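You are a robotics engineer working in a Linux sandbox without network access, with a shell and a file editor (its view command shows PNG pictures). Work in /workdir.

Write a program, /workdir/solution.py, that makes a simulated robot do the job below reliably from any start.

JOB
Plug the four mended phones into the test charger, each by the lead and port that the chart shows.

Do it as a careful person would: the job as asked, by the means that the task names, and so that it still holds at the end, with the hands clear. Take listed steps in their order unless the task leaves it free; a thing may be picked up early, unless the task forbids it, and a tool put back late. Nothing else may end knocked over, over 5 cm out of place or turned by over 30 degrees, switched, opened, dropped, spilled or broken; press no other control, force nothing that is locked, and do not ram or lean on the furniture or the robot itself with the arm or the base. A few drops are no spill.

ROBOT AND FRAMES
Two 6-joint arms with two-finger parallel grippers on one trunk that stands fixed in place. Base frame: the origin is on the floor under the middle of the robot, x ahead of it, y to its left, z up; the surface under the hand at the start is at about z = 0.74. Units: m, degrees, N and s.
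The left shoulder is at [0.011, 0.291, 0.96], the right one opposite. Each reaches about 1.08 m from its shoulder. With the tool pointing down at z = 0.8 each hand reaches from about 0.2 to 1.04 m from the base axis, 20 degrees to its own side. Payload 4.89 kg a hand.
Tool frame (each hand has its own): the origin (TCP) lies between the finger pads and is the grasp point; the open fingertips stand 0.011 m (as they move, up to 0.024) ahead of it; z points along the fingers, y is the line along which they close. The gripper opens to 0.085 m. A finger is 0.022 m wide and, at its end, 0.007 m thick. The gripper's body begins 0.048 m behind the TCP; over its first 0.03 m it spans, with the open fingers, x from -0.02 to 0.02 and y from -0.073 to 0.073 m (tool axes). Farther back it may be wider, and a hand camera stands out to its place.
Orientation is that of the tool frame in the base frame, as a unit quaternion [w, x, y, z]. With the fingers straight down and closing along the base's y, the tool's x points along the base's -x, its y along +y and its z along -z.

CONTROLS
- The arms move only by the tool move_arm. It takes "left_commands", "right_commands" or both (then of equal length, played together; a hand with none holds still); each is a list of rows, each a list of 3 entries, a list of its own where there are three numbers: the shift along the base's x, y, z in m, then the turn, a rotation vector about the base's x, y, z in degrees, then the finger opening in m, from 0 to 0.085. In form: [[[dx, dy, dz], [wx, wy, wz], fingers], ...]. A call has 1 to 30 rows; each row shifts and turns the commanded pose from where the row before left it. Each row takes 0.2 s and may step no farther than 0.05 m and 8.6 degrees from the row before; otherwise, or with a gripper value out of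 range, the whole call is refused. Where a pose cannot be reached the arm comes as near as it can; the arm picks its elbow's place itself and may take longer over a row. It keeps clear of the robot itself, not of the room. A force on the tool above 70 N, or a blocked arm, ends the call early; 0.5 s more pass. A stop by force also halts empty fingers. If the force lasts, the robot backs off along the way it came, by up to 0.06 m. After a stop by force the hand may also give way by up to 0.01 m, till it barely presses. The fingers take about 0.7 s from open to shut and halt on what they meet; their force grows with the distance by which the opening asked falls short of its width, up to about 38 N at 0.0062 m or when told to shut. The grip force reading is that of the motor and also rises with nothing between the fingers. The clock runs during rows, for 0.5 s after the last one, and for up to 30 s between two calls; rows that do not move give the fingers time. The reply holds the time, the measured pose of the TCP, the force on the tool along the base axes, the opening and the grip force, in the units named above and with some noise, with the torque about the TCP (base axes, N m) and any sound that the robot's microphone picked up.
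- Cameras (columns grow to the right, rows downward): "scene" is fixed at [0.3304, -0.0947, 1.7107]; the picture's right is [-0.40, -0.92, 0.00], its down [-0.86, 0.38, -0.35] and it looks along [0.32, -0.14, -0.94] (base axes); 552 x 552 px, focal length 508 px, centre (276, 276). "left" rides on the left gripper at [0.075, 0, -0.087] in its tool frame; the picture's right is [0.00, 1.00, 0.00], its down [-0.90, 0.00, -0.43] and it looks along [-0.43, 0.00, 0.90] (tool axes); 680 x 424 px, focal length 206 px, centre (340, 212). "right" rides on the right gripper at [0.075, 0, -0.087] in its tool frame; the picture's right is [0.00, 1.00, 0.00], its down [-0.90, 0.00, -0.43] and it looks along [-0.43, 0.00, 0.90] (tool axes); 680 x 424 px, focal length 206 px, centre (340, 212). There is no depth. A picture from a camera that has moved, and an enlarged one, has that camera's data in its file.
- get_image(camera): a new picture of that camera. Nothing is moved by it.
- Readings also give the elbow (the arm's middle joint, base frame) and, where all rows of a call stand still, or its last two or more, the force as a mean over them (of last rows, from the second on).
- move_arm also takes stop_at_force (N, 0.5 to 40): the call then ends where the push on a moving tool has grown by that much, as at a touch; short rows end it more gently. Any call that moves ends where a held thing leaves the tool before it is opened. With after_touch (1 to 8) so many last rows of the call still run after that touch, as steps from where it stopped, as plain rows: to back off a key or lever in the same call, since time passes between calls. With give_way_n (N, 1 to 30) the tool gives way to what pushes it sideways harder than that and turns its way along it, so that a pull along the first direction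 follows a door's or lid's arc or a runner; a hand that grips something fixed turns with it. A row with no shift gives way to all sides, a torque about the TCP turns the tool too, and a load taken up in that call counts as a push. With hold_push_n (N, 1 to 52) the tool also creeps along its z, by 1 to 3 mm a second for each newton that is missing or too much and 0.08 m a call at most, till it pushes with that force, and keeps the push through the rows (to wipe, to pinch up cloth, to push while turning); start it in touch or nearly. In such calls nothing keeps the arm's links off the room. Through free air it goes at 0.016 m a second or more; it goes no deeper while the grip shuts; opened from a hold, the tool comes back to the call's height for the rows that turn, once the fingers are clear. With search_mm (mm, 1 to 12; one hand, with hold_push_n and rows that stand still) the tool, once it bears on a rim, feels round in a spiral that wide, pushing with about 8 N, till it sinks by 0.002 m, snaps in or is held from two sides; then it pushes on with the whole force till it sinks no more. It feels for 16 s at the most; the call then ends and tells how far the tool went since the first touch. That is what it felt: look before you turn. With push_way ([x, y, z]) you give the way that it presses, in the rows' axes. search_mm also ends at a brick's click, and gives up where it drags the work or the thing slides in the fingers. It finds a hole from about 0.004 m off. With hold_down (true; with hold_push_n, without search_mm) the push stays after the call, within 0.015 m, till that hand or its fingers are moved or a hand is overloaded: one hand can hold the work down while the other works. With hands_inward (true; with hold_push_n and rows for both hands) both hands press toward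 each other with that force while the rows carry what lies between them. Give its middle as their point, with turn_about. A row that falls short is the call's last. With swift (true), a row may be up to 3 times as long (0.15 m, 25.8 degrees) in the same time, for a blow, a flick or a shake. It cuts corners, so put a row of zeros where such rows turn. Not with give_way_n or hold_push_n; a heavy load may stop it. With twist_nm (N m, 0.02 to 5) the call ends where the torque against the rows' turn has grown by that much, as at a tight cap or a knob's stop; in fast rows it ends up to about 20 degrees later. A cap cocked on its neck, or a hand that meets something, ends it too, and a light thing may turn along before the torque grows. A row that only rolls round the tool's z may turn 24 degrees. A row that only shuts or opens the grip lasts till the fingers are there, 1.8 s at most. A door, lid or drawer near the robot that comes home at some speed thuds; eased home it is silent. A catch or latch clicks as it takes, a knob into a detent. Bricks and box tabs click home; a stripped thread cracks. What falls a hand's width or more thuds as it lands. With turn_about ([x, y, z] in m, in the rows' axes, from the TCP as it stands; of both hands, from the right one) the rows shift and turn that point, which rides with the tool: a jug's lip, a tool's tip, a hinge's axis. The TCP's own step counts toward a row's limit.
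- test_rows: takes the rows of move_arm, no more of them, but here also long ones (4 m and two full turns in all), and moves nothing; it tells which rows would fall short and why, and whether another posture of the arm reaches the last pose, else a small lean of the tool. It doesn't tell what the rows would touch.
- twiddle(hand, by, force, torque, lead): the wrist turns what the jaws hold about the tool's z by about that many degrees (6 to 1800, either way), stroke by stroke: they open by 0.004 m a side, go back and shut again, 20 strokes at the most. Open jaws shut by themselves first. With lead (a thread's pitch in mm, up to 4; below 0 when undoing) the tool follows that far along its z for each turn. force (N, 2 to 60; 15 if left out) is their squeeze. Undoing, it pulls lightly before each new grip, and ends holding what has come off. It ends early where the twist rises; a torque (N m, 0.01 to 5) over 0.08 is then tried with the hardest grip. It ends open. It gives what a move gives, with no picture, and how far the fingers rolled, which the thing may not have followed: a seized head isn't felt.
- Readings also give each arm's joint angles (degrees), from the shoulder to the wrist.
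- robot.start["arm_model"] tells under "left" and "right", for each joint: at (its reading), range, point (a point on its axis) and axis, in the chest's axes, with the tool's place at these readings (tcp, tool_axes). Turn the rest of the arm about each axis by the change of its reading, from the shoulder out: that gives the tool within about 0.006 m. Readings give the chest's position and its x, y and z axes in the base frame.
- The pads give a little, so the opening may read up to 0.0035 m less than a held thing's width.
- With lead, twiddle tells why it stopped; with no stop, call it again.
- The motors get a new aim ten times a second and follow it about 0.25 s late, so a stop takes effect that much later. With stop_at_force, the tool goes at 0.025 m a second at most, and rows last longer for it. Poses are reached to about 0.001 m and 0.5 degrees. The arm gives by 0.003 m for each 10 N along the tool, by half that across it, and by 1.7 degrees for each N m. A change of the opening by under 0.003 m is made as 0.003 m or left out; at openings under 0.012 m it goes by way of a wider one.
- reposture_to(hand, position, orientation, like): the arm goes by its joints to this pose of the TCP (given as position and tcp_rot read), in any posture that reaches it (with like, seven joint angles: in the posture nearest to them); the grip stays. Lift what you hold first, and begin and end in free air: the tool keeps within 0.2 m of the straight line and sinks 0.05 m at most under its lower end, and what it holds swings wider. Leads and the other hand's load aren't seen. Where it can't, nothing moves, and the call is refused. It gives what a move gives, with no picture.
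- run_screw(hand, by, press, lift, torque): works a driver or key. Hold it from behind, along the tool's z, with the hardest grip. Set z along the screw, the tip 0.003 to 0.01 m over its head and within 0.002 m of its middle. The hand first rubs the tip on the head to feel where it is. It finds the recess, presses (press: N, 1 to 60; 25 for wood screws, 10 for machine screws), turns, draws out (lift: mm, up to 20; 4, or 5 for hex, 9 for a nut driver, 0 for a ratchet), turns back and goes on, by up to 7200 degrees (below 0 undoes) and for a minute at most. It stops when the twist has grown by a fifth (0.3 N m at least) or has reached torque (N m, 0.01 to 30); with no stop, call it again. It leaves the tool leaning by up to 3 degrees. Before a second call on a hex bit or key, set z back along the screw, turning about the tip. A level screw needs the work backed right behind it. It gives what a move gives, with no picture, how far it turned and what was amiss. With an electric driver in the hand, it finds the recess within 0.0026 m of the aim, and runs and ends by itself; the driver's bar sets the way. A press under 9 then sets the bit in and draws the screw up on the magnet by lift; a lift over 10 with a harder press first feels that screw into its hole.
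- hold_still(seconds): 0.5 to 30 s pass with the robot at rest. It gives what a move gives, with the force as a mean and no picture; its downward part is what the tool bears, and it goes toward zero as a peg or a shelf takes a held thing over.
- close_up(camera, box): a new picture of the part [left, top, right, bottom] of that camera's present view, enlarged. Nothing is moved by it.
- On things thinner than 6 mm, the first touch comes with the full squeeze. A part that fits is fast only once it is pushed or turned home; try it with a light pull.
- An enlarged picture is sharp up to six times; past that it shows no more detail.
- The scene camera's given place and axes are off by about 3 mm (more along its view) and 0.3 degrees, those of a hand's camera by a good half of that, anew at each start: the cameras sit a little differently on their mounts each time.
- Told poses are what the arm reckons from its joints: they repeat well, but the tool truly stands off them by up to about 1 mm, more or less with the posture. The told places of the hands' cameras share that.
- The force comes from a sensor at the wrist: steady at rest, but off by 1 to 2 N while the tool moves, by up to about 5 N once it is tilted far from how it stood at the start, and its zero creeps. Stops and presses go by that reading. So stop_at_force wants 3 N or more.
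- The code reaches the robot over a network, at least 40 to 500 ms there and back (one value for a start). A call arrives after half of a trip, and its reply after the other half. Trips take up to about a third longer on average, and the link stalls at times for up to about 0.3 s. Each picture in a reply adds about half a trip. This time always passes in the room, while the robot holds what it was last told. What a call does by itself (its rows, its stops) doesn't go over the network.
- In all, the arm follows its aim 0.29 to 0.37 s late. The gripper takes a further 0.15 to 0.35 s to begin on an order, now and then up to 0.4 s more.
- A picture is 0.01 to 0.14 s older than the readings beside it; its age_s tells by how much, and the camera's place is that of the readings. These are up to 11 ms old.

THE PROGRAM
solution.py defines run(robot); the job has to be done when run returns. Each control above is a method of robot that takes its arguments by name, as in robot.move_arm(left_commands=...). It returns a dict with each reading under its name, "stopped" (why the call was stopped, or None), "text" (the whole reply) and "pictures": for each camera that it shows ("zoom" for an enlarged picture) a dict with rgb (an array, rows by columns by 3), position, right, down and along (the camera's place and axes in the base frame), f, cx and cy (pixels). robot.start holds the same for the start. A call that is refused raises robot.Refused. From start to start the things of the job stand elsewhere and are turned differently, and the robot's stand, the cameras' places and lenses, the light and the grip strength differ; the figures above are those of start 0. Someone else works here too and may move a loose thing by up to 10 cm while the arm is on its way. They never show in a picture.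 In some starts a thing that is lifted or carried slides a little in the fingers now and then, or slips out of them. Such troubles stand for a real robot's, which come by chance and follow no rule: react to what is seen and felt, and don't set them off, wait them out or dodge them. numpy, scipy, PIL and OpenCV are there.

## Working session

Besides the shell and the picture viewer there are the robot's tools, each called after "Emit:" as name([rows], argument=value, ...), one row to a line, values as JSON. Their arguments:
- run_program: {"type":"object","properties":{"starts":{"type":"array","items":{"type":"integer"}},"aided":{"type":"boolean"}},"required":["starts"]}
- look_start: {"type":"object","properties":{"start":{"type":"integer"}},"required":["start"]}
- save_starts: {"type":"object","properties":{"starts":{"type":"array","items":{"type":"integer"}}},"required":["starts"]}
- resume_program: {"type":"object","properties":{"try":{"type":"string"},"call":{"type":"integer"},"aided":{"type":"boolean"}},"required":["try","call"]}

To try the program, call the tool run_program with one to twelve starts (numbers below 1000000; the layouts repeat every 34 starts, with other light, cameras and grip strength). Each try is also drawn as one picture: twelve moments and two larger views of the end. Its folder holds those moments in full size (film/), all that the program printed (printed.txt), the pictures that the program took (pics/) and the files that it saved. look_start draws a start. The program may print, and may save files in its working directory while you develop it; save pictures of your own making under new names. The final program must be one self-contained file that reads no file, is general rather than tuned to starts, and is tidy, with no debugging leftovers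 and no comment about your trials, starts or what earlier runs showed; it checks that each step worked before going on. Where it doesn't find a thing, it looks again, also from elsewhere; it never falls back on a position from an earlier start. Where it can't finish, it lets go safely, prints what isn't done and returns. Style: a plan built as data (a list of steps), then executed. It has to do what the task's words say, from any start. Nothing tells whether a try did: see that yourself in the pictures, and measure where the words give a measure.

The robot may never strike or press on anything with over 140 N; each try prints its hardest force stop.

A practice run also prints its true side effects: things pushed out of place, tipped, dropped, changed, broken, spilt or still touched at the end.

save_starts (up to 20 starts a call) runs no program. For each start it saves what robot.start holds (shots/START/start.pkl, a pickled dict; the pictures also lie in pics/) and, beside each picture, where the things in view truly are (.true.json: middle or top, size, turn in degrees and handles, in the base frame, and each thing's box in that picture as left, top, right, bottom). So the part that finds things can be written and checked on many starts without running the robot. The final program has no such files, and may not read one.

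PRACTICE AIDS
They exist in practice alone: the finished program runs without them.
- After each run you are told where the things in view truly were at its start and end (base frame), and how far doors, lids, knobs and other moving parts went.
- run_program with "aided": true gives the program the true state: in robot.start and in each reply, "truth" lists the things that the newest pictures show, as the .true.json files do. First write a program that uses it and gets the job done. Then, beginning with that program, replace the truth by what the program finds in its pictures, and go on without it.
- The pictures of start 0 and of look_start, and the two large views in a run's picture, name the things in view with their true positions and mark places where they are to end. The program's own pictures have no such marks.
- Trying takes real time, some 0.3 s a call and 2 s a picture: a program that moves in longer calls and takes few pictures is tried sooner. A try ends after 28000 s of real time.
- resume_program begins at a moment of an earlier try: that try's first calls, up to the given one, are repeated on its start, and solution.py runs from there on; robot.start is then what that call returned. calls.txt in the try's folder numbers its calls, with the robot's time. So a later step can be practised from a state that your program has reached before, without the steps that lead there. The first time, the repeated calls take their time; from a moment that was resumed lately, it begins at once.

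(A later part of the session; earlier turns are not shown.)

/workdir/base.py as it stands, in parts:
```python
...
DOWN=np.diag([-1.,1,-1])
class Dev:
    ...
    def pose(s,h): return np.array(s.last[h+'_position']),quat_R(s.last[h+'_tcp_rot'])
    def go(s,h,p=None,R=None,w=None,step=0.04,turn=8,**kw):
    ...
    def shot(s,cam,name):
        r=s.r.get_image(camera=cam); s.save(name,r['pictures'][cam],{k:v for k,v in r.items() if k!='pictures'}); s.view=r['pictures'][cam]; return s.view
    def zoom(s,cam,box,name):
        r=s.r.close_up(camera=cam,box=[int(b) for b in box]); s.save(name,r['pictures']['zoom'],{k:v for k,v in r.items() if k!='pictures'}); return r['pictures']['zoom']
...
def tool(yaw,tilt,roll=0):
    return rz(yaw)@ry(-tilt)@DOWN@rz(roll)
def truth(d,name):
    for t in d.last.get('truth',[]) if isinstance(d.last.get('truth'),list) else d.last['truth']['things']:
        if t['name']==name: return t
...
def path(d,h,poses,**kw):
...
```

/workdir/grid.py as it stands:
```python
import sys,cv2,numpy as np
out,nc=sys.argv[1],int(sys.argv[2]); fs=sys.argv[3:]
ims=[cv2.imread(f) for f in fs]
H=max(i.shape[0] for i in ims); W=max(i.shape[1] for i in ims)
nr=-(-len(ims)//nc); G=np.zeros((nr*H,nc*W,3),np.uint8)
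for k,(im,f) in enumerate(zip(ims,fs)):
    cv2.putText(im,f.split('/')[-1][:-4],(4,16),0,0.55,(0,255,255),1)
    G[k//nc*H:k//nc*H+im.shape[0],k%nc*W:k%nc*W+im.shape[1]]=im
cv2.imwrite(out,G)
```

Emit:
resume_program(try="005_start0", call=31, aided=true)

```text
start 0: the program ran to its end; ended at 59 s after 14 calls; force stops 0; side effects: none; picture: runs/006_start0/film.png
truly, at the start (base frame, m): yellow lead middle [0.534, -0.126, 0.743]; wide yellow plug middle [0.627, -0.091, 0.744], turned -80.0 degrees; slim yellow plug middle [0.636, -0.139, 0.744], turned -86.0 degrees; blue lead middle [0.534, -0.196, 0.742]; wide blue plug middle [0.636, -0.194, 0.744], turned -104.0 degrees; slim blue plug middle [0.624, -0.243, 0.744], turned -104.0 degrees; orange lead middle [0.483, -0.274, 0.742]; wide orange plug middle [0.584, -0.284, 0.744], turned -110.0 degrees; slim orange plug middle [0.566, -0.331, 0.744], turned -110.0 degrees; red lead middle [0.644, 0.032, 0.742]; wide red plug middle [0.741, 0.064, 0.744], turned -86.0 degrees; slim red plug middle [0.744, 0.014, 0.744], turned -86.0 degrees; plus contact middle [0.622, 0.121, 0.755], turned -90.0 degrees; heat sensor middle [0.686, 0.115, 0.755], turned -90.0 degrees; white phone middle [0.803, -0.042, 0.816], turned -90.0 degrees; bridge contact middle [0.556, 0.121, 0.755], turned -90.0 degrees
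truly, at the end (base frame, m): yellow lead middle [0.717, -0.044, 0.79]; wide yellow plug middle [0.725, -0.099, 0.789], turned 90.0 degrees; slim yellow plug middle [0.651, -0.132, 0.746], turned 100.0 degrees; blue lead middle [0.534, -0.196, 0.742]; wide blue plug middle [0.636, -0.194, 0.744], turned -104.0 degrees; slim blue plug middle [0.624, -0.243, 0.744], turned -104.0 degrees; orange lead middle [0.483, -0.274, 0.742]; wide orange plug middle [0.584, -0.284, 0.744], turned -110.0 degrees; slim orange plug middle [0.566, -0.331, 0.744], turned -110.0 degrees; red lead middle [0.644, 0.032, 0.742]; wide red plug middle [0.741, 0.064, 0.744], turned -86.0 degrees; slim red plug middle [0.744, 0.014, 0.744], turned -86.0 degrees; bridge contact middle [0.622, 0.169, 0.755], turned -90.0 degrees; minus contact middle [0.556, 0.169, 0.755], turned -90.0 degrees; connector middle [0.686, 0.173, 0.758], turned -90.0 degrees; plus contact middle [0.622, 0.121, 0.755], turned -90.0 degrees
_elbow: [0.1133, 0.4243, 1.382]
right_position: [0.703, -0.0983, 0.8036]
right_tcp_rot: [0.38, 0.0, 0.925, 0.003]
right_wrist_force: [0.7, 1.0, 0.4]
right_mean force: [1.1, 1.96, 8.16]
right_moment: [-0.07, 0.02, -0.09]
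right_width: 0.0168
right_grip_force: 37.5
right_joint angles: [20.6, 45.7, 0.0, 107.3, 195.9, 104.1, 15.1]
right_elbow: [0.342, -0.3071, 1.257]
right joints allow a turn about the tool's z of: [160.0, -190.0]
the right tool went since the first touch: [-0.0021, 0.0003, -0.0085]
chest position: [-0.0002, -0.0001, 0.96]
chest axes: [[1.0, 0.0, 0.0001], [0.0, 1.0, 0.0], [-0.0001, 0.0, 1.0]]
heard: snap
stopped in row 10 (right hand): it sank and bears again, or is held from two sides; the commanded pose is now the measured one
go right [ 0.703  -0.0983  0.8036] err [0. 0. 0.] 0.0 J [20.6, 45.7, 0.0, 107.3, 195.9, 104.1, 15.1] F [1.3, 1.0, -0.8] w 0.03 None []
time: 53.6
left_position: [0.6006, 0.2198, 1.0]
left_tcp_rot: [0.303, 0.562, 0.733, -0.235]
left_wrist_force: [1.5, 0.8, 0.9]
left_mean force: [1.54, 0.82, 1.01]
left_moment: [0.03, 0.02, -0.23]
left_width: 0.0851
left_grip_force: 0.0
left_joint angles: [-11.7, 7.2, 0.0, 116.3, 126.5, 45.0, -85.4]
left_elbow: [0.1133, 0.4243, 1.382]
right_position: [0.703, -0.0983, 0.8036]
right_tcp_rot: [0.38, 0.0, 0.925, 0.003]
right_wrist_force: [1.3, 1.0, -0.8]
right_mean force: [1.3, 0.84, -0.83]
right_moment: [-0.07, 0.05, -0.1]
right_width: 0.03
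right_grip_force: 0.2
right_joint angles: [20.6, 45.7, 0.0, 107.3, 195.9, 104.1, 15.1]
right_elbow: [0.342, -0.3071, 1.257]
right joints allow a turn about the tool's z of: [160.0, -190.0]
chest position: [-0.0001, -0.0001, 0.96]
chest axes: [[1.0, 0.0, 0.0], [0.0, 1.0, 0.0], [0.0, 0.0, 1.0]]
go right [ 0.6608 -0.0986  0.8463] err [ 0.001  -0.0002 -0.0007] 0.0 J [22.1, 37.9, 0.0, 113.8, 194.4, 105.1, 16.3] F [1.1, 0.7, -1.3] w 0.0297 None []
go right [ 0.6  -0.16  0.98] err [-0.0012 -0.0002  0.0002] 0.0 J [17.7, 12.8, 0.0, 125.1, 181.3, 102.1, 13.0] F [1.3, 1.0, -1.8] w 0.0297 None []
[{'name': 'yellow lead', 'centre': [0.717, -0.044, 0.79], 'corners': [[0.661, -0.116, 0.746], [0.661, -0.116, 0.746], [0.737, 0.008, 0.805], [0.736, 0.008, 0.793]], 'top_z': 0.845}, {'name': 'wide yellow plug', 'centre': [0.725, -0.099, 0.789], 'size': [0.017, 0.009, 0.043], 'yaw': 90.0, 'tilt': 4, 'foot_top_z': [0.767, 0.81]}, {'name': 'slim yellow plug', 'centre': [0.651, -0.132, 0.746], 'size': [0.013, 0.008, 0.038], 'yaw': 100.0, 'tilt': 90, 'foot_top_z': [0.74, 0.753]}]
```

```bash
cd /workdir/runs/006_start0; grep -E "^(go|path|right_pos|right_tcp|right_wr|right_mean|heard|stopped|time)" printed.txt | head -30; python3 ../../grid.py ../../tmp/g.png 2 a_z.png b_z.png d_r.png d_l.png
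```

```text
go left [0.6  0.22 1.  ] err [ 0.0005 -0.0002  0.0001] 0.2 J [-11.7, 7.1, 0.0, 116.4, 126.7, 44.9, -85.3] F [1.8, 0.7, 0.9] w 0.0851 None []
go right [ 0.705 -0.099  0.819] err [-0.0002  0.0002  0.0004] 0.27 J [20.0, 42.1, 0.0, 106.3, 186.9, 102.7, 15.4] F [0.9, 0.6, -0.9] w 0.0171 None []
go right [ 0.705 -0.099  0.8  ] err [0.0005 0.0004 0.0125] 0.58 J [20.1, 43.0, 0.0, 106.1, 187.5, 102.9, 16.0] F [1.4, 0.8, -0.1] w 0.0171 stopped in row 7 (right hand): the force on the tool changed by as much as was asked; the commanded pose now lies on the row's line, as far along as the tool got []
time: 44.2
right_position: [0.7055, -0.0986, 0.8125]
right_tcp_rot: [0.345, 0.004, 0.939, 0.0]
right_wrist_force: [1.4, 0.8, -0.1]
stopped in row 7 (right hand): the force on the tool changed by as much as was asked; the commanded pose now lies on the row's line, as far along as the tool got
time: 51.7
right_position: [0.703, -0.0983, 0.8036]
right_tcp_rot: [0.38, 0.0, 0.925, 0.003]
right_wrist_force: [0.7, 1.0, 0.4]
right_mean force: [1.1, 1.96, 8.16]
heard: snap
stopped in row 10 (right hand): it sank and bears again, or is held from two sides; the commanded pose is now the measured one
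go right [ 0.703  -0.0983  0.8036] err [0. 0. 0.] 0.0 J [20.6, 45.7, 0.0, 107.3, 195.9, 104.1, 15.1] F [1.3, 1.0, -0.8] w 0.03 None []
time: 53.6
right_position: [0.703, -0.0983, 0.8036]
right_tcp_rot: [0.38, 0.0, 0.925, 0.003]
right_wrist_force: [1.3, 1.0, -0.8]
right_mean force: [1.3, 0.84, -0.83]
go right [ 0.6608 -0.0986  0.8463] err [ 0.001  -0.0002 -0.0007] 0.0 J [22.1, 37.9, 0.0, 113.8, 194.4, 105.1, 16.3] F [1.1, 0.7, -1.3] w 0.0297 None []
go right [ 0.6  -0.16  0.98] err [-0.0012 -0.0002  0.0002] 0.0 J [17.7, 12.8, 0.0, 125.1, 181.3, 102.1, 13.0] F [1.3, 1.0, -1.8] w 0.0297 None []
```

View /workdir/tmp/g.png

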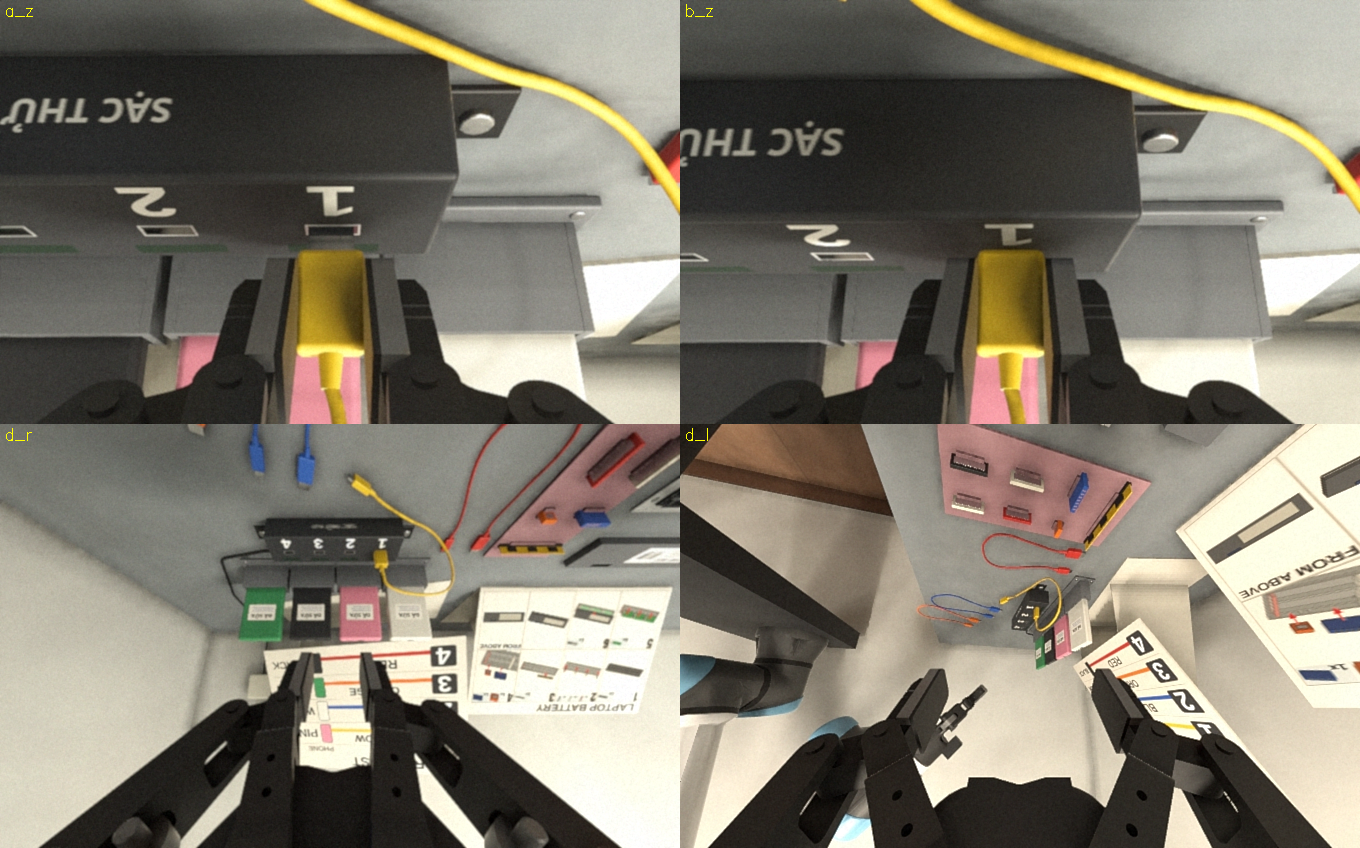

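```bash
cd /workdir; cat > exp.py <<'E'
def run(robot):
    d=Dev(robot); d.w['right']=0.0
    R=tool(0,40)
    def probe(dx,dy,f=4):
        p=np.array([0.705+dx,-0.099+dy,0.8175])
        q=d.pose('right')[0]; path(d,'right',[([q[0],q[1],max(q[2],0.8175)],R),(p,R)])
        a=robot.hold_still(seconds=0.5); d.last=a
        r=robot.move_arm(right_commands=[[[0,0,-0.001],[0,0,0],0.0]]*12,stop_at_force=f); d.last=r
        b=robot.hold_still(seconds=0.5); d.last=b
        print('PROBE',dx,dy,a['right_position'],r['right_position'],np.array(b['right_mean force'])-a['right_mean force'],r.get('heard'),[t['centre']+[t['tilt']] for t in b['truth'] if t['name']=='wide yellow plug'])
    for dx in (0.003,0.002,0.0015,0.001,-0.003,-0.002,-0.0015,-0.001): probe(dx,0)
    for dy in (0.003,0.002,0.001,-0.003,-0.002,-0.001): probe(0,dy)
    probe(0,0)
    for k in range(14):
        d.last=robot.move_arm(right_commands=[[[0,0,-0.001],[0,0,0],0.0]]+[[[0,0,0],[0,0,0],0.0]]*2)
        print('PUSH',d.last['right_position'],d.last['right_tcp_rot'],d.last['right_mean force'],d.last.get('heard'))
        if d.last['right_mean force'][2]>24: break
    print(d.last.keys())
    for k in range(18):
        d.last=robot.move_arm(right_commands=[[[0,0,0.001],[0,0,0],0.0]]+[[[0,0,0],[0,0,0],0.0]]*2)
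        print('PULL',d.last['right_position'],d.last['right_mean force'],d.last.get('heard'),d.last['stopped'])
E
cat base.py exp.py > solution.py
```

```text
(no output)
```

Emit:
resume_program(try="005_start0", call=31, aided=true)

```text
start 0: the program ran to its end; ended at 179 s after 92 calls; force stops 0; side effects: charge yellow lead wide is still touched; picture: runs/007_start0/film.png
truly, at the start (base frame, m): yellow lead middle [0.534, -0.126, 0.743]; wide yellow plug middle [0.627, -0.091, 0.744], turned -80.0 degrees; slim yellow plug middle [0.636, -0.139, 0.744], turned -86.0 degrees; blue lead middle [0.534, -0.196, 0.742]; wide blue plug middle [0.636, -0.194, 0.744], turned -104.0 degrees; slim blue plug middle [0.624, -0.243, 0.744], turned -104.0 degrees; orange lead middle [0.483, -0.274, 0.742]; wide orange plug middle [0.584, -0.284, 0.744], turned -110.0 degrees; slim orange plug middle [0.566, -0.331, 0.744], turned -110.0 degrees; red lead middle [0.644, 0.032, 0.742]; wide red plug middle [0.741, 0.064, 0.744], turned -86.0 degrees; slim red plug middle [0.744, 0.014, 0.744], turned -86.0 degrees; plus contact middle [0.622, 0.121, 0.755], turned -90.0 degrees; heat sensor middle [0.686, 0.115, 0.755], turned -90.0 degrees; white phone middle [0.803, -0.042, 0.816], turned -90.0 degrees; bridge contact middle [0.556, 0.121, 0.755], turned -90.0 degrees
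truly, at the end (base frame, m): yellow lead middle [0.719, -0.045, 0.792]; wide yellow plug middle [0.725, -0.099, 0.8], turned 90.0 degrees; slim yellow plug middle [0.651, -0.132, 0.746], turned 105.0 degrees; blue lead middle [0.534, -0.196, 0.742]; wide blue plug middle [0.636, -0.194, 0.744], turned -104.0 degrees; slim blue plug middle [0.624, -0.243, 0.744], turned -104.0 degrees; orange lead middle [0.483, -0.274, 0.742]; wide orange plug middle [0.584, -0.284, 0.744], turned -110.0 degrees; red lead middle [0.644, 0.032, 0.742]; wide red plug middle [0.741, 0.064, 0.744], turned -86.0 degrees; slim red plug middle [0.744, 0.014, 0.744], turned -86.0 degrees; pink phone middle [0.803, -0.124, 0.816], turned -90.0 degrees; white phone middle [0.803, -0.042, 0.816], turned -90.0 degrees; black phone middle [0.803, -0.206, 0.816], turned -90.0 degrees; green phone middle [0.803, -0.288, 0.816], turned -90.0 degrees; heat sensor middle [0.686, 0.115, 0.755], turned -90.0 degrees
 [0.343, 0.0, 0.939, 0.0] [0.86, 1.53, 4.58] None
PUSH [0.705, -0.0987, 0.8122] [0.344, -0.001, 0.939, 0.002] [1.73, 3.01, 5.21] None
PUSH [0.705, -0.0984, 0.8119] [0.344, 0.0, 0.939, 0.001] [0.53, 1.43, 6.84] None
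PUSH [0.7048, -0.0985, 0.8117] [0.345, 0.0, 0.939, 0.001] [0.89, 2.66, 8.55] None
PUSH [0.7047, -0.0984, 0.8102] [0.345, 0.0, 0.939, 0.001] [0.16, 1.15, 8.73] None
PUSH [0.7046, -0.0985, 0.8102] [0.345, 0.0, 0.939, 0.001] [0.88, 2.41, 9.05] None
PUSH [0.7046, -0.0985, 0.81] [0.346, 0.0, 0.938, 0.002] [0.68, 2.62, 10.68] None
PUSH [0.7048, -0.0983, 0.8095] [0.347, 0.001, 0.938, 0.0] [-0.52, 0.63, 12.22] None
PUSH [0.7047, -0.0985, 0.809] [0.348, 0.0, 0.938, 0.001] [0.3, 2.09, 13.92] None
PUSH [0.7049, -0.0982, 0.8052] [0.344, 0.0, 0.939, 0.0] [0.75, 1.08, 9.55] snap
PUSH [0.7049, -0.0983, 0.8052] [0.345, 0.0, 0.939, 0.001] [1.04, 2.35, 9.14] None
PUSH [0.7048, -0.0983, 0.8052] [0.346, -0.001, 0.938, 0.001] [0.8, 2.41, 11.0] None
dict_keys(['stopped', 'text', 'time', 'left_position', 'left_tcp_rot', 'left_wrist_force', 'left_mean force', 'left_moment', 'left_width', 'left_grip_force', 'left_joint angles', 'left_elbow', 'right_position', 'right_tcp_rot', 'right_wrist_force', 'right_mean force', 'right_moment', 'right_width', 'right_grip_force', 'right_joint angles', 'right_elbow', "right joints allow a turn about the tool's z of", 'chest position', 'chest axes', 'truth', 'pictures'])
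PULL [0.7048, -0.0983, 0.8052] [0.79, 2.45, 11.02] None None
PULL [0.7049, -0.0983, 0.8052] [1.26, 2.62, 9.3] None None
PULL [0.7049, -0.0984, 0.8052] [1.59, 2.76, 7.44] None None
PULL [0.705, -0.0984, 0.8052] [1.88, 2.89, 5.57] None None
PULL [0.705, -0.0984, 0.8053] [2.1, 3.04, 3.69] None None
PULL [0.7051, -0.0984, 0.8053] [2.44, 3.24, 1.86] None None
PULL [0.7051, -0.0984, 0.8054] [2.81, 3.43, 0.01] None None
PULL [0.7052, -0.0984, 0.8054] [3.22, 3.72, -1.66] None None
PULL [0.7053, -0.0984, 0.8055] [3.59, 3.97, -3.38] None None
PULL [0.7053, -0.0984, 0.8055] [3.96, 4.2, -5.13] None None
PULL [0.7054, -0.0985, 0.8055] [4.29, 4.41, -6.97] None None
PULL [0.7054, -0.0985, 0.8057] [4.58, 4.52, -8.58] None None
PULL [0.7053, -0.0986, 0.8062] [4.49, 4.59, -9.72] None None
PULL [0.7054, -0.0985, 0.8071] [4.42, 4.69, -9.95] None None
PULL [0.7056, -0.0987, 0.8079] [4.3, 4.68, -10.13] None None
PULL [0.7049, -0.0989, 0.8148] [1.23, 1.48, -3.93] pop None
PULL [0.705, -0.0988, 0.8156] [0.94, 0.92, -1.48] None None
PULL [0.7051, -0.0988, 0.8167] [0.93, 0.83, -1.49] None None
```

```bash
cd /workdir/runs/007_start0; grep -vE "^(go|path)" printed.txt | cut -c1-250
```

```text
PROBE 0.003 0 [0.708, -0.099, 0.8181] [0.7073, -0.0987, 0.8141] [-2.15  0.6   0.54] None [[0.727, -0.099, 0.797, 2]]
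PROBE 0.002 0 [0.7082, -0.0991, 0.8172] [0.7077, -0.0993, 0.8149] [ 0.14 -0.05  0.46] None [[0.727, -0.1, 0.798, 3]]
PROBE 0.0015 0 [0.7067, -0.0987, 0.8171] [0.7071, -0.0987, 0.8146] [ 0.11 -0.13  0.39] None [[0.727, -0.099, 0.798, 2]]
PROBE 0.001 0 [0.7058, -0.0992, 0.8175] [0.7062, -0.0989, 0.814] [ 0.18 -0.48  0.55] None [[0.726, -0.1, 0.798, 0]]
PROBE -0.003 0 [0.7015, -0.0993, 0.817] [0.7015, -0.0993, 0.8145] [0.05 0.02 0.52] None [[0.721, -0.1, 0.798, 0]]
PROBE -0.002 0 [0.7028, -0.0987, 0.8176] [0.7029, -0.0989, 0.8144] [ 0.21 -0.07  0.75] None [[0.723, -0.099, 0.798, 0]]
PROBE -0.0015 0 [0.7037, -0.0992, 0.8175] [0.7038, -0.0989, 0.8145] [ 0.11 -0.13  0.64] None [[0.724, -0.1, 0.798, 0]]
PROBE -0.001 0 [0.7038, -0.099, 0.8176] [0.7035, -0.0988, 0.8146] [ 0.02 -0.23  0.6 ] None [[0.723, -0.1, 0.798, 0]]
PROBE 0 0.003 [0.7058, -0.0966, 0.8172] [0.7056, -0.0965, 0.8143] [ 0.05 -0.07  0.75] None [[0.726, -0.097, 0.797, 0]]
PROBE 0 0.002 [0.7049, -0.0968, 0.8173] [0.7048, -0.0972, 0.8138] [ 0.03 -0.26  0.5 ] None [[0.725, -0.098, 0.797, 0]]
PROBE 0 0.001 [0.7048, -0.0968, 0.8176] [0.7048, -0.0978, 0.813] [ 0.31 -0.44  1.35] None [[0.725, -0.098, 0.796, 2]]
PROBE 0 -0.003 [0.705, -0.1019, 0.8172] [0.705, -0.1019, 0.8144] [ 0.42 -0.13  0.5 ] None [[0.725, -0.103, 0.798, 2]]
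PROBE 0 -0.002 [0.7054, -0.1011, 0.8172] [0.7054, -0.101, 0.8146] [ 0.23 -0.19  0.42] None [[0.725, -0.102, 0.798, 2]]
PROBE 0 -0.001 [0.7053, -0.0999, 0.8171] [0.7052, -0.1, 0.8144] [0.16 0.2  0.8 ] None [[0.726, -0.101, 0.798, 3]]
PROBE 0 0 [0.7047, -0.0987, 0.8168] [0.7054, -0.0986, 0.8127] [0.64 0.41 1.3 ] None [[0.725, -0.099, 0.796, 2]]
PUSH [0.7053, -0.0988, 0.8129] [0.341, 0.0, 0.94, 0.0] [1.7, 1.96, 1.56] None
PUSH [0.7052, -0.0987, 0.8127] [0.342, 0.0, 0.94, 0.0] [1.0, 1.17, 3.33] None
PUSH [0.7052, -0.0985, 0.8122] [0.343, 0.0, 0.939, 0.0] [0.86, 1.53, 4.58] None
PUSH [0.705, -0.0987, 0.8122] [0.344, -0.001, 0.939, 0.002] [1.73, 3.01, 5.21] None
PUSH [0.705, -0.0984, 0.8119] [0.344, 0.0, 0.939, 0.001] [0.53, 1.43, 6.84] None
PUSH [0.7048, -0.0985, 0.8117] [0.345, 0.0, 0.939, 0.001] [0.89, 2.66, 8.55] None
PUSH [0.7047, -0.0984, 0.8102] [0.345, 0.0, 0.939, 0.001] [0.16, 1.15, 8.73] None
PUSH [0.7046, -0.0985, 0.8102] [0.345, 0.0, 0.939, 0.001] [0.88, 2.41, 9.05] None
PUSH [0.7046, -0.0985, 0.81] [0.346, 0.0, 0.938, 0.002] [0.68, 2.62, 10.68] None
PUSH [0.7048, -0.0983, 0.8095] [0.347, 0.001, 0.938, 0.0] [-0.52, 0.63, 12.22] None
PUSH [0.7047, -0.0985, 0.809] [0.348, 0.0, 0.938, 0.001] [0.3, 2.09, 13.92] None
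PUSH [0.7049, -0.0982, 0.8052] [0.344, 0.0, 0.939, 0.0] [0.75, 1.08, 9.55] snap
PUSH [0.7049, -0.0983, 0.8052] [0.345, 0.0, 0.939, 0.001] [1.04, 2.35, 9.14] None
PUSH [0.7048, -0.0983, 0.8052] [0.346, -0.001, 0.938, 0.001] [0.8, 2.41, 11.0] None
dict_keys(['stopped', 'text', 'time', 'left_position', 'left_tcp_rot', 'left_wrist_force', 'left_mean force', 'left_moment', 'left_width', 'left_grip_force', 'left_joint angles', 'left_elbow', 'right_position', 'right_tcp_rot', 'right_wrist_force', '
PULL [0.7048, -0.0983, 0.8052] [0.79, 2.45, 11.02] None None
PULL [0.7049, -0.0983, 0.8052] [1.26, 2.62, 9.3] None None
PULL [0.7049, -0.0984, 0.8052] [1.59, 2.76, 7.44] None None
PULL [0.705, -0.0984, 0.8052] [1.88, 2.89, 5.57] None None
PULL [0.705, -0.0984, 0.8053] [2.1, 3.04, 3.69] None None
PULL [0.7051, -0.0984, 0.8053] [2.44, 3.24, 1.86] None None
PULL [0.7051, -0.0984, 0.8054] [2.81, 3.43, 0.01] None None
PULL [0.7052, -0.0984, 0.8054] [3.22, 3.72, -1.66] None None
PULL [0.7053, -0.0984, 0.8055] [3.59, 3.97, -3.38] None None
PULL [0.7053, -0.0984, 0.8055] [3.96, 4.2, -5.13] None None
PULL [0.7054, -0.0985, 0.8055] [4.29, 4.41, -6.97] None None
PULL [0.7054, -0.0985, 0.8057] [4.58, 4.52, -8.58] None None
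PULL [0.7053, -0.0986, 0.8062] [4.49, 4.59, -9.72] None None
PULL [0.7054, -0.0985, 0.8071] [4.42, 4.69, -9.95] None None
PULL [0.7056, -0.0987, 0.8079] [4.3, 4.68, -10.13] None None
PULL [0.7049, -0.0989, 0.8148] [1.23, 1.48, -3.93] pop None
PULL [0.705, -0.0988, 0.8156] [0.94, 0.92, -1.48] None None
PULL [0.7051, -0.0988, 0.8167] [0.93, 0.83, -1.49] None None
```

```bash
cd /workdir; cat > exp.py <<'E'
CAM=np.array([0.075,0,-0.087])
def look(T,R,dist):
    v=R@np.array([-0.1,0,0.995]); return np.array(T)-dist*v-R@CAM
def run(robot):
    d=Dev(robot)
    pickle.dump(robot.start['truth'],open('truth0.pkl','wb'))
    C=np.array(truth(d,'plus contact')['centre'])+[0.103,-0.286,0.021]
    pickle.dump(C,open('C.pkl','wb'))
    d.go('left',[0.45,0.35,1.1])
    d.go('right',[0.72,-0.21,1.06],DOWN)
    d.shot('right','over'); d.zoom('right',[170,30,510,242],'over2')
    d.go('right',[0.62,-0.2,1.1],tool(0,70))
    d.shot('right','chart')
    T=C+[0.045,0,0.06]
    for k,R in enumerate([tool(0,35),tool(0,0),tool(0,0,70),tool(0,25,140),tool(0,10,-70)]):
        if k==4: d.go('right',look(T,tool(0,0),0.27),tool(0,0))
        d.go('right',look(T,R,0.27),R)
        d.zoom('right',[170,35,510,247],f'cal{k}')
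E
cat base.py exp.py > solution.py
```

```text
(no output)
```

Emit:
run_program(starts=[1,3,5,10,12,15,20,21,24,28,31,32], aided=true)

```text
start 1: the program ran to its end; ended at 29 s after 17 calls; force stops 0; side effects: none; picture: runs/008_start1/film.png
truly, at the start (base frame, m): yellow lead middle [0.618, -0.088, 0.744]; wide yellow plug middle [0.718, -0.072, 0.745], turned -94.0 degrees; slim yellow plug middle [0.713, -0.122, 0.744], turned -96.0 degrees; blue lead middle [0.659, -0.188, 0.742]; wide blue plug middle [0.76, -0.174, 0.744], turned -96.0 degrees; slim blue plug middle [0.754, -0.224, 0.744], turned -96.0 degrees; orange lead middle [0.679, -0.391, 0.742]; wide orange plug middle [0.771, -0.348, 0.744], turned -79.0 degrees; slim orange plug middle [0.78, -0.397, 0.744], turned -79.0 degrees; red lead middle [0.653, -0.041, 0.742]; wide red plug middle [0.738, 0.015, 0.744], turned -70.0 degrees; slim red plug middle [0.755, -0.032, 0.744], turned -71.0 degrees; minus contact middle [0.656, 0.169, 0.755], turned -90.0 degrees; bridge contact middle [0.656, 0.121, 0.755], turned -90.0 degrees; bridge contact middle [0.722, 0.169, 0.755], turned -90.0 degrees; plus contact middle [0.722, 0.121, 0.755], turned -90.0 degrees
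truly, at the end (base frame, m): yellow lead middle [0.618, -0.088, 0.744]; wide yellow plug middle [0.718, -0.072, 0.745], turned -94.0 degrees; slim yellow plug middle [0.713, -0.122, 0.744], turned -96.0 degrees; blue lead middle [0.659, -0.188, 0.742]; wide blue plug middle [0.76, -0.174, 0.744], turned -96.0 degrees; slim blue plug middle [0.754, -0.224, 0.744], turned -96.0 degrees; orange lead middle [0.679, -0.391, 0.742]; wide orange plug middle [0.771, -0.348, 0.744], turned -79.0 degrees; slim orange plug middle [0.78, -0.397, 0.744], turned -79.0 degrees; red lead middle [0.653, -0.041, 0.742]; wide red plug middle [0.738, 0.015, 0.744], turned -70.0 degrees; slim red plug middle [0.755, -0.032, 0.744], turned -71.0 degrees; pink phone middle [0.903, -0.124, 0.816], turned -90.0 degrees; white phone middle [0.903, -0.042, 0.816], turned -90.0 degrees; black phone middle [0.903, -0.206, 0.816], turned -90.0 degrees; green phone middle [0.903, -0.288, 0.816], turned -90.0 degrees
go left [0.45 0.35 1.1 ] err [-0.0006  0.0001  0.0002] 0.32 J [-9.8, -16.3, 0.0, 110.0, 93.7, 89.7, -9.8] F [-0.1, -0.2, -0.2] w 0.0853 None []
go right [ 0.72 -0.21  1.06] err [-0.0004  0.0003  0.    ] 0.16 J [6.5, 26.5, 0.0, 69.1, 95.4, 90.0, 6.6] F [-0.6, 0.1, 0.0] w 0.0853 None []
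go right [ 0.62 -0.2   1.1 ] err [ 0.      0.0003 -0.0003] 0.33 J [13.7, 10.4, 0.0, 127.4, 207.4, 102.6, 4.6] F [1.4, 2.5, -1.7] w 0.0853 None []
go right [ 0.8051 -0.165   1.0123] err [0.0002 0.0002 0.001 ] 0.35 J [11.1, 29.7, 0.0, 86.5, 150.4, 96.4, 9.3] F [0.4, 1.8, -0.9] w 0.0853 None []
go right [ 0.918  -0.165   1.0177] err [-0.0095 -0.0006 -0.0017] 3.32 J [8.1, 66.9, 0.0, 4.4, 74.5, 90.5, 8.3] F [-0.2, 0.0, -1.0] w 0.0853 None []
go right [ 0.8864 -0.2101  1.0177] err [-0.0006  0.0006  0.0005] 0.2 J [5.3, 56.9, 0.0, 23.0, 79.8, 90.1, 75.2] F [0.8, 0.3, 0.2] w 0.0853 None []
go right [ 0.7599 -0.1959  0.9851] err [-0.0007  0.0006  0.0004] 0.32 J [8.5, 25.7, 0.0, 91.8, 142.6, 93.6, 147.9] F [0.6, 0.5, -1.2] w 0.0853 None []
go right [ 0.918  -0.165   1.0177] err [-0.0132 -0.0015 -0.0031] 10.8 J [7.4, 67.8, 0.0, 2.4, 72.1, 87.9, 17.9] F [0.0, -0.2, -0.3] w 0.0853 None []
go right [ 0.8546 -0.1199  1.0177] err [-0.0008 -0.0013  0.0002] 0.28 J [12.2, 46.5, 0.0, 45.4, 101.6, 92.3, -57.8] F [0.5, -0.2, -0.8] w 0.0853 None []

start 3: the program ran to its end; ended at 28 s after 17 calls; force stops 0; side effects: none; picture: runs/008_start3/film.png
truly, at the start (base frame, m): yellow lead middle [0.52, -0.226, 0.742]; wide yellow plug middle [0.592, -0.154, 0.744], turned -60.0 degrees; slim yellow plug middle [0.617, -0.198, 0.744], turned -60.0 degrees; blue lead middle [0.55, -0.325, 0.743]; wide blue plug middle [0.637, -0.268, 0.744], turned -76.0 degrees; slim blue plug middle [0.65, -0.317, 0.744], turned -76.0 degrees; orange lead middle [0.467, -0.384, 0.741]; wide orange plug middle [0.559, -0.342, 0.744], turned -80.0 degrees; slim orange plug middle [0.568, -0.391, 0.744], turned -80.0 degrees; red lead middle [0.47, -0.059, 0.742]; wide red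 plug middle [0.568, -0.033, 0.744], turned -90.0 degrees; slim red plug middle [0.568, -0.083, 0.744], turned -90.0 degrees; heat sensor middle [0.686, 0.065, 0.755], turned -90.0 degrees; plus contact middle [0.622, 0.071, 0.755], turned -90.0 degrees; white phone middle [0.803, -0.092, 0.816], turned -90.0 degrees; connector middle [0.686, 0.123, 0.758], turned -90.0 degrees
truly, at the end (base frame, m): yellow lead middle [0.52, -0.226, 0.742]; wide yellow plug middle [0.592, -0.154, 0.744], turned -60.0 degrees; slim yellow plug middle [0.617, -0.198, 0.744], turned -60.0 degrees; blue lead middle [0.55, -0.325, 0.743]; wide blue plug middle [0.637, -0.268, 0.744], turned -76.0 degrees; slim blue plug middle [0.65, -0.317, 0.744], turned -76.0 degrees; orange lead middle [0.467, -0.384, 0.741]; wide orange plug middle [0.559, -0.342, 0.744], turned -80.0 degrees; slim orange plug middle [0.568, -0.391, 0.744], turned -80.0 degrees; red lead middle [0.47, -0.059, 0.742]; wide red plug middle [0.568, -0.033, 0.744], turned -90.0 degrees; slim red plug middle [0.568, -0.083, 0.744], turned -90.0 degrees; pink phone middle [0.803, -0.174, 0.816], turned -90.0 degrees; white phone middle [0.803, -0.092, 0.816], turned -90.0 degrees; black phone middle [0.803, -0.256, 0.816], turned -90.0 degrees; green phone middle [0.803, -0.338, 0.816], turned -90.0 degrees
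go left [0.45 0.35 1.1 ] err [-0.0003  0.0003 -0.0003] 0.11 J [-9.7, -16.3, 0.0, 110.1, 94.0, 89.9, -9.7] F [0.0, 0.2, 0.5] w 0.0851 None []
go right [ 0.72 -0.21  1.06] err [ 0.0002 -0.0001 -0.0002] 0.26 J [6.6, 26.6, 0.0, 69.0, 95.5, 90.2, 6.5] F [0.1, -1.2, 0.2] w 0.0851 None []
go right [ 0.62 -0.2   1.1 ] err [-0.0002 -0.0007  0.0005] 0.31 J [13.6, 10.0, 0.0, 127.4, 206.7, 102.6, 4.9] F [-0.9, -1.3, -2.8] w 0.0851 None []
go right [ 0.7051 -0.215   1.0123] err [ 0.0007 -0.0001  0.0003] 0.46 J [7.8, 16.4, 0.0, 106.9, 158.3, 94.5, 6.8] F [0.0, -1.0, -0.6] w 0.0851 None []
go right [ 0.818  -0.215   1.0177] err [-0.0002  0.0003  0.0006] 0.32 J [5.3, 41.7, 0.0, 50.8, 92.3, 90.0, 5.2] F [-0.3, -0.3, 1.1] w 0.0851 None []
go right [ 0.7864 -0.2601  1.0177] err [-0.0002 -0.0002 -0.0007] 0.16 J [2.1, 34.7, 0.0, 62.6, 97.5, 90.1, 72.0] F [0.2, -0.3, 0.0] w 0.0851 None []
go right [ 0.6599 -0.2459  0.9851] err [ 0.0004 -0.0005 -0.0007] 0.13 J [4.5, 12.3, 0.0, 110.6, 147.8, 91.9, 144.3] F [0.2, -0.7, -0.9] w 0.0851 None []
go right [ 0.818  -0.215   1.0177] err [ 0.0006 -0.0003 -0.0003] 0.16 J [5.3, 41.7, 0.0, 51.0, 92.7, 89.9, 5.2] F [0.0, -0.2, 0.4] w 0.0851 None []
go right [ 0.7546 -0.1699  1.0177] err [ 0.0007 -0.0007 -0.001 ] 0.38 J [9.9, 29.0, 0.0, 75.0, 114.3, 91.9, -60.3] F [-0.3, -0.2, -0.1] w 0.0851 None []

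start 5: the program ran to its end; ended at 28 s after 17 calls; force stops 0; side effects: none; picture: runs/008_start5/film.png
truly, at the start (base frame, m): yellow lead middle [0.64, -0.154, 0.742]; wide yellow plug middle [0.728, -0.135, 0.744], turned -95.0 degrees; slim yellow plug middle [0.746, -0.16, 0.744], turned -84.0 degrees; blue lead middle [0.647, -0.262, 0.742]; wide blue plug middle [0.745, -0.235, 0.744], turned -89.0 degrees; slim blue plug middle [0.746, -0.285, 0.744], turned -89.0 degrees; orange lead middle [0.619, -0.401, 0.742]; wide orange plug middle [0.705, -0.347, 0.744], turned -72.0 degrees; slim orange plug middle [0.72, -0.395, 0.744], turned -72.0 degrees; red lead middle [0.686, -0.059, 0.742]; wide red plug middle [0.764, 0.004, 0.744], turned -63.0 degrees; slim red plug middle [0.787, -0.04, 0.744], turned -70.0 degrees; bridge contact middle [0.656, 0.071, 0.755], turned -90.0 degrees; minus contact middle [0.656, 0.119, 0.755], turned -90.0 degrees; plus contact middle [0.722, 0.071, 0.755], turned -90.0 degrees; bridge contact middle [0.722, 0.119, 0.755], turned -90.0 degrees
truly, at the end (base frame, m): yellow lead middle [0.64, -0.154, 0.742]; wide yellow plug middle [0.728, -0.135, 0.744], turned -95.0 degrees; slim yellow plug middle [0.746, -0.16, 0.744], turned -84.0 degrees; blue lead middle [0.647, -0.262, 0.742]; wide blue plug middle [0.745, -0.235, 0.744], turned -89.0 degrees; slim blue plug middle [0.746, -0.285, 0.744], turned -89.0 degrees; orange lead middle [0.619, -0.401, 0.742]; wide orange plug middle [0.705, -0.347, 0.744], turned -72.0 degrees; slim orange plug middle [0.72, -0.395, 0.744], turned -72.0 degrees; red lead middle [0.686, -0.059, 0.742]; wide red plug middle [0.764, 0.004, 0.744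], turned -63.0 degrees; slim red plug middle [0.787, -0.04, 0.744], turned -70.0 degrees; pink phone middle [0.903, -0.174, 0.816], turned -90.0 degrees; white phone middle [0.903, -0.092, 0.816], turned -90.0 degrees; black phone middle [0.903, -0.256, 0.816], turned -90.0 degrees; charge test chart middle [1.084, -0.188, 0.933], turned -76.0 degrees
go left [0.45 0.35 1.1 ] err [-0.0005 -0.0003  0.0003] 0.26 J [-9.7, -16.3, 0.0, 110.1, 93.9, 89.7, -9.6] F [0.3, -0.2, 0.2] w 0.0851 None []
go right [ 0.72 -0.21  1.06] err [-0.0007  0.0004 -0.0006] 0.4 J [6.6, 26.6, 0.0, 69.1, 95.4, 90.2, 6.4] F [-0.7, -0.5, -0.6] w 0.0851 None []
go right [ 0.62 -0.2   1.1 ] err [ 0.0006 -0.0003  0.0003] 0.65 J [13.7, 10.4, 0.0, 127.3, 207.4, 102.7, 5.2] F [-1.3, 0.1, 0.8] w 0.0851 None []
go right [ 0.8051 -0.215   1.0123] err [ 0.0004 -0.0002 -0.0001] 0.26 J [6.7, 27.7, 0.0, 90.1, 152.5, 94.1, 5.3] F [-1.1, 0.4, 0.5] w 0.0851 None []
go right [ 0.918  -0.215   1.0177] err [-0.0061  0.0001 -0.0005] 1.96 J [4.7, 63.7, 0.0, 10.5, 76.1, 90.0, 4.8] F [-0.7, -0.6, -0.7] w 0.0851 None []
go right [ 0.8864 -0.2601  1.0177] err [0.0003 0.0002 0.0003] 0.12 J [1.8, 53.6, 0.0, 29.5, 83.1, 89.8, 71.8] F [-0.4, -0.5, -0.3] w 0.0851 None []
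go right [ 0.7599 -0.2459  0.9851] err [-0.0002  0.0001  0.0005] 0.3 J [3.7, 23.8, 0.0, 94.5, 143.3, 91.3, 143.5] F [-0.4, -0.2, 0.2] w 0.0851 None []
go right [ 0.918  -0.215   1.0177] err [-0.0064 -0.0014 -0.0021] 3.87 J [4.4, 66.5, 0.0, 4.7, 72.1, 89.2, 8.1] F [-0.2, -0.2, -0.1] w 0.0851 None []
go right [ 0.8546 -0.1699  1.0177] err [ 0.0005  0.0006 -0.0003] 0.08 J [8.7, 43.6, 0.0, 50.7, 104.1, 91.5, -61.5] F [-0.5, -0.9, -0.1] w 0.0851 None []

start 10: the program ran to its end; ended at 26 s after 17 calls; force stops 0; side effects: none; picture: runs/008_start10/film.png
truly, at the start (base frame, m): yellow lead middle [0.614, -0.112, 0.743]; wide yellow plug middle [0.718, -0.152, 0.744], turned -122.0 degrees; slim yellow plug middle [0.671, -0.186, 0.744], turned -121.0 degrees; blue lead middle [0.658, -0.228, 0.742]; wide blue plug middle [0.762, -0.224, 0.744], turned -106.0 degrees; slim blue plug middle [0.748, -0.272, 0.744], turned -106.0 degrees; orange lead middle [0.702, -0.435, 0.742]; wide orange plug middle [0.802, -0.416, 0.744], turned -94.0 degrees; slim orange plug middle [0.798, -0.466, 0.744], turned -94.0 degrees; red lead middle [0.604, -0.079, 0.743]; wide red plug middle [0.696, -0.046, 0.744], turned -86.0 degrees; slim red plug middle [0.708, -0.103, 0.745], turned -91.0 degrees; bridge contact middle [0.656, 0.071, 0.755], turned -90.0 degrees; minus contact middle [0.656, 0.119, 0.755], turned -90.0 degrees; plus contact middle [0.722, 0.071, 0.755], turned -90.0 degrees; bridge contact middle [0.722, 0.119, 0.755], turned -90.0 degrees
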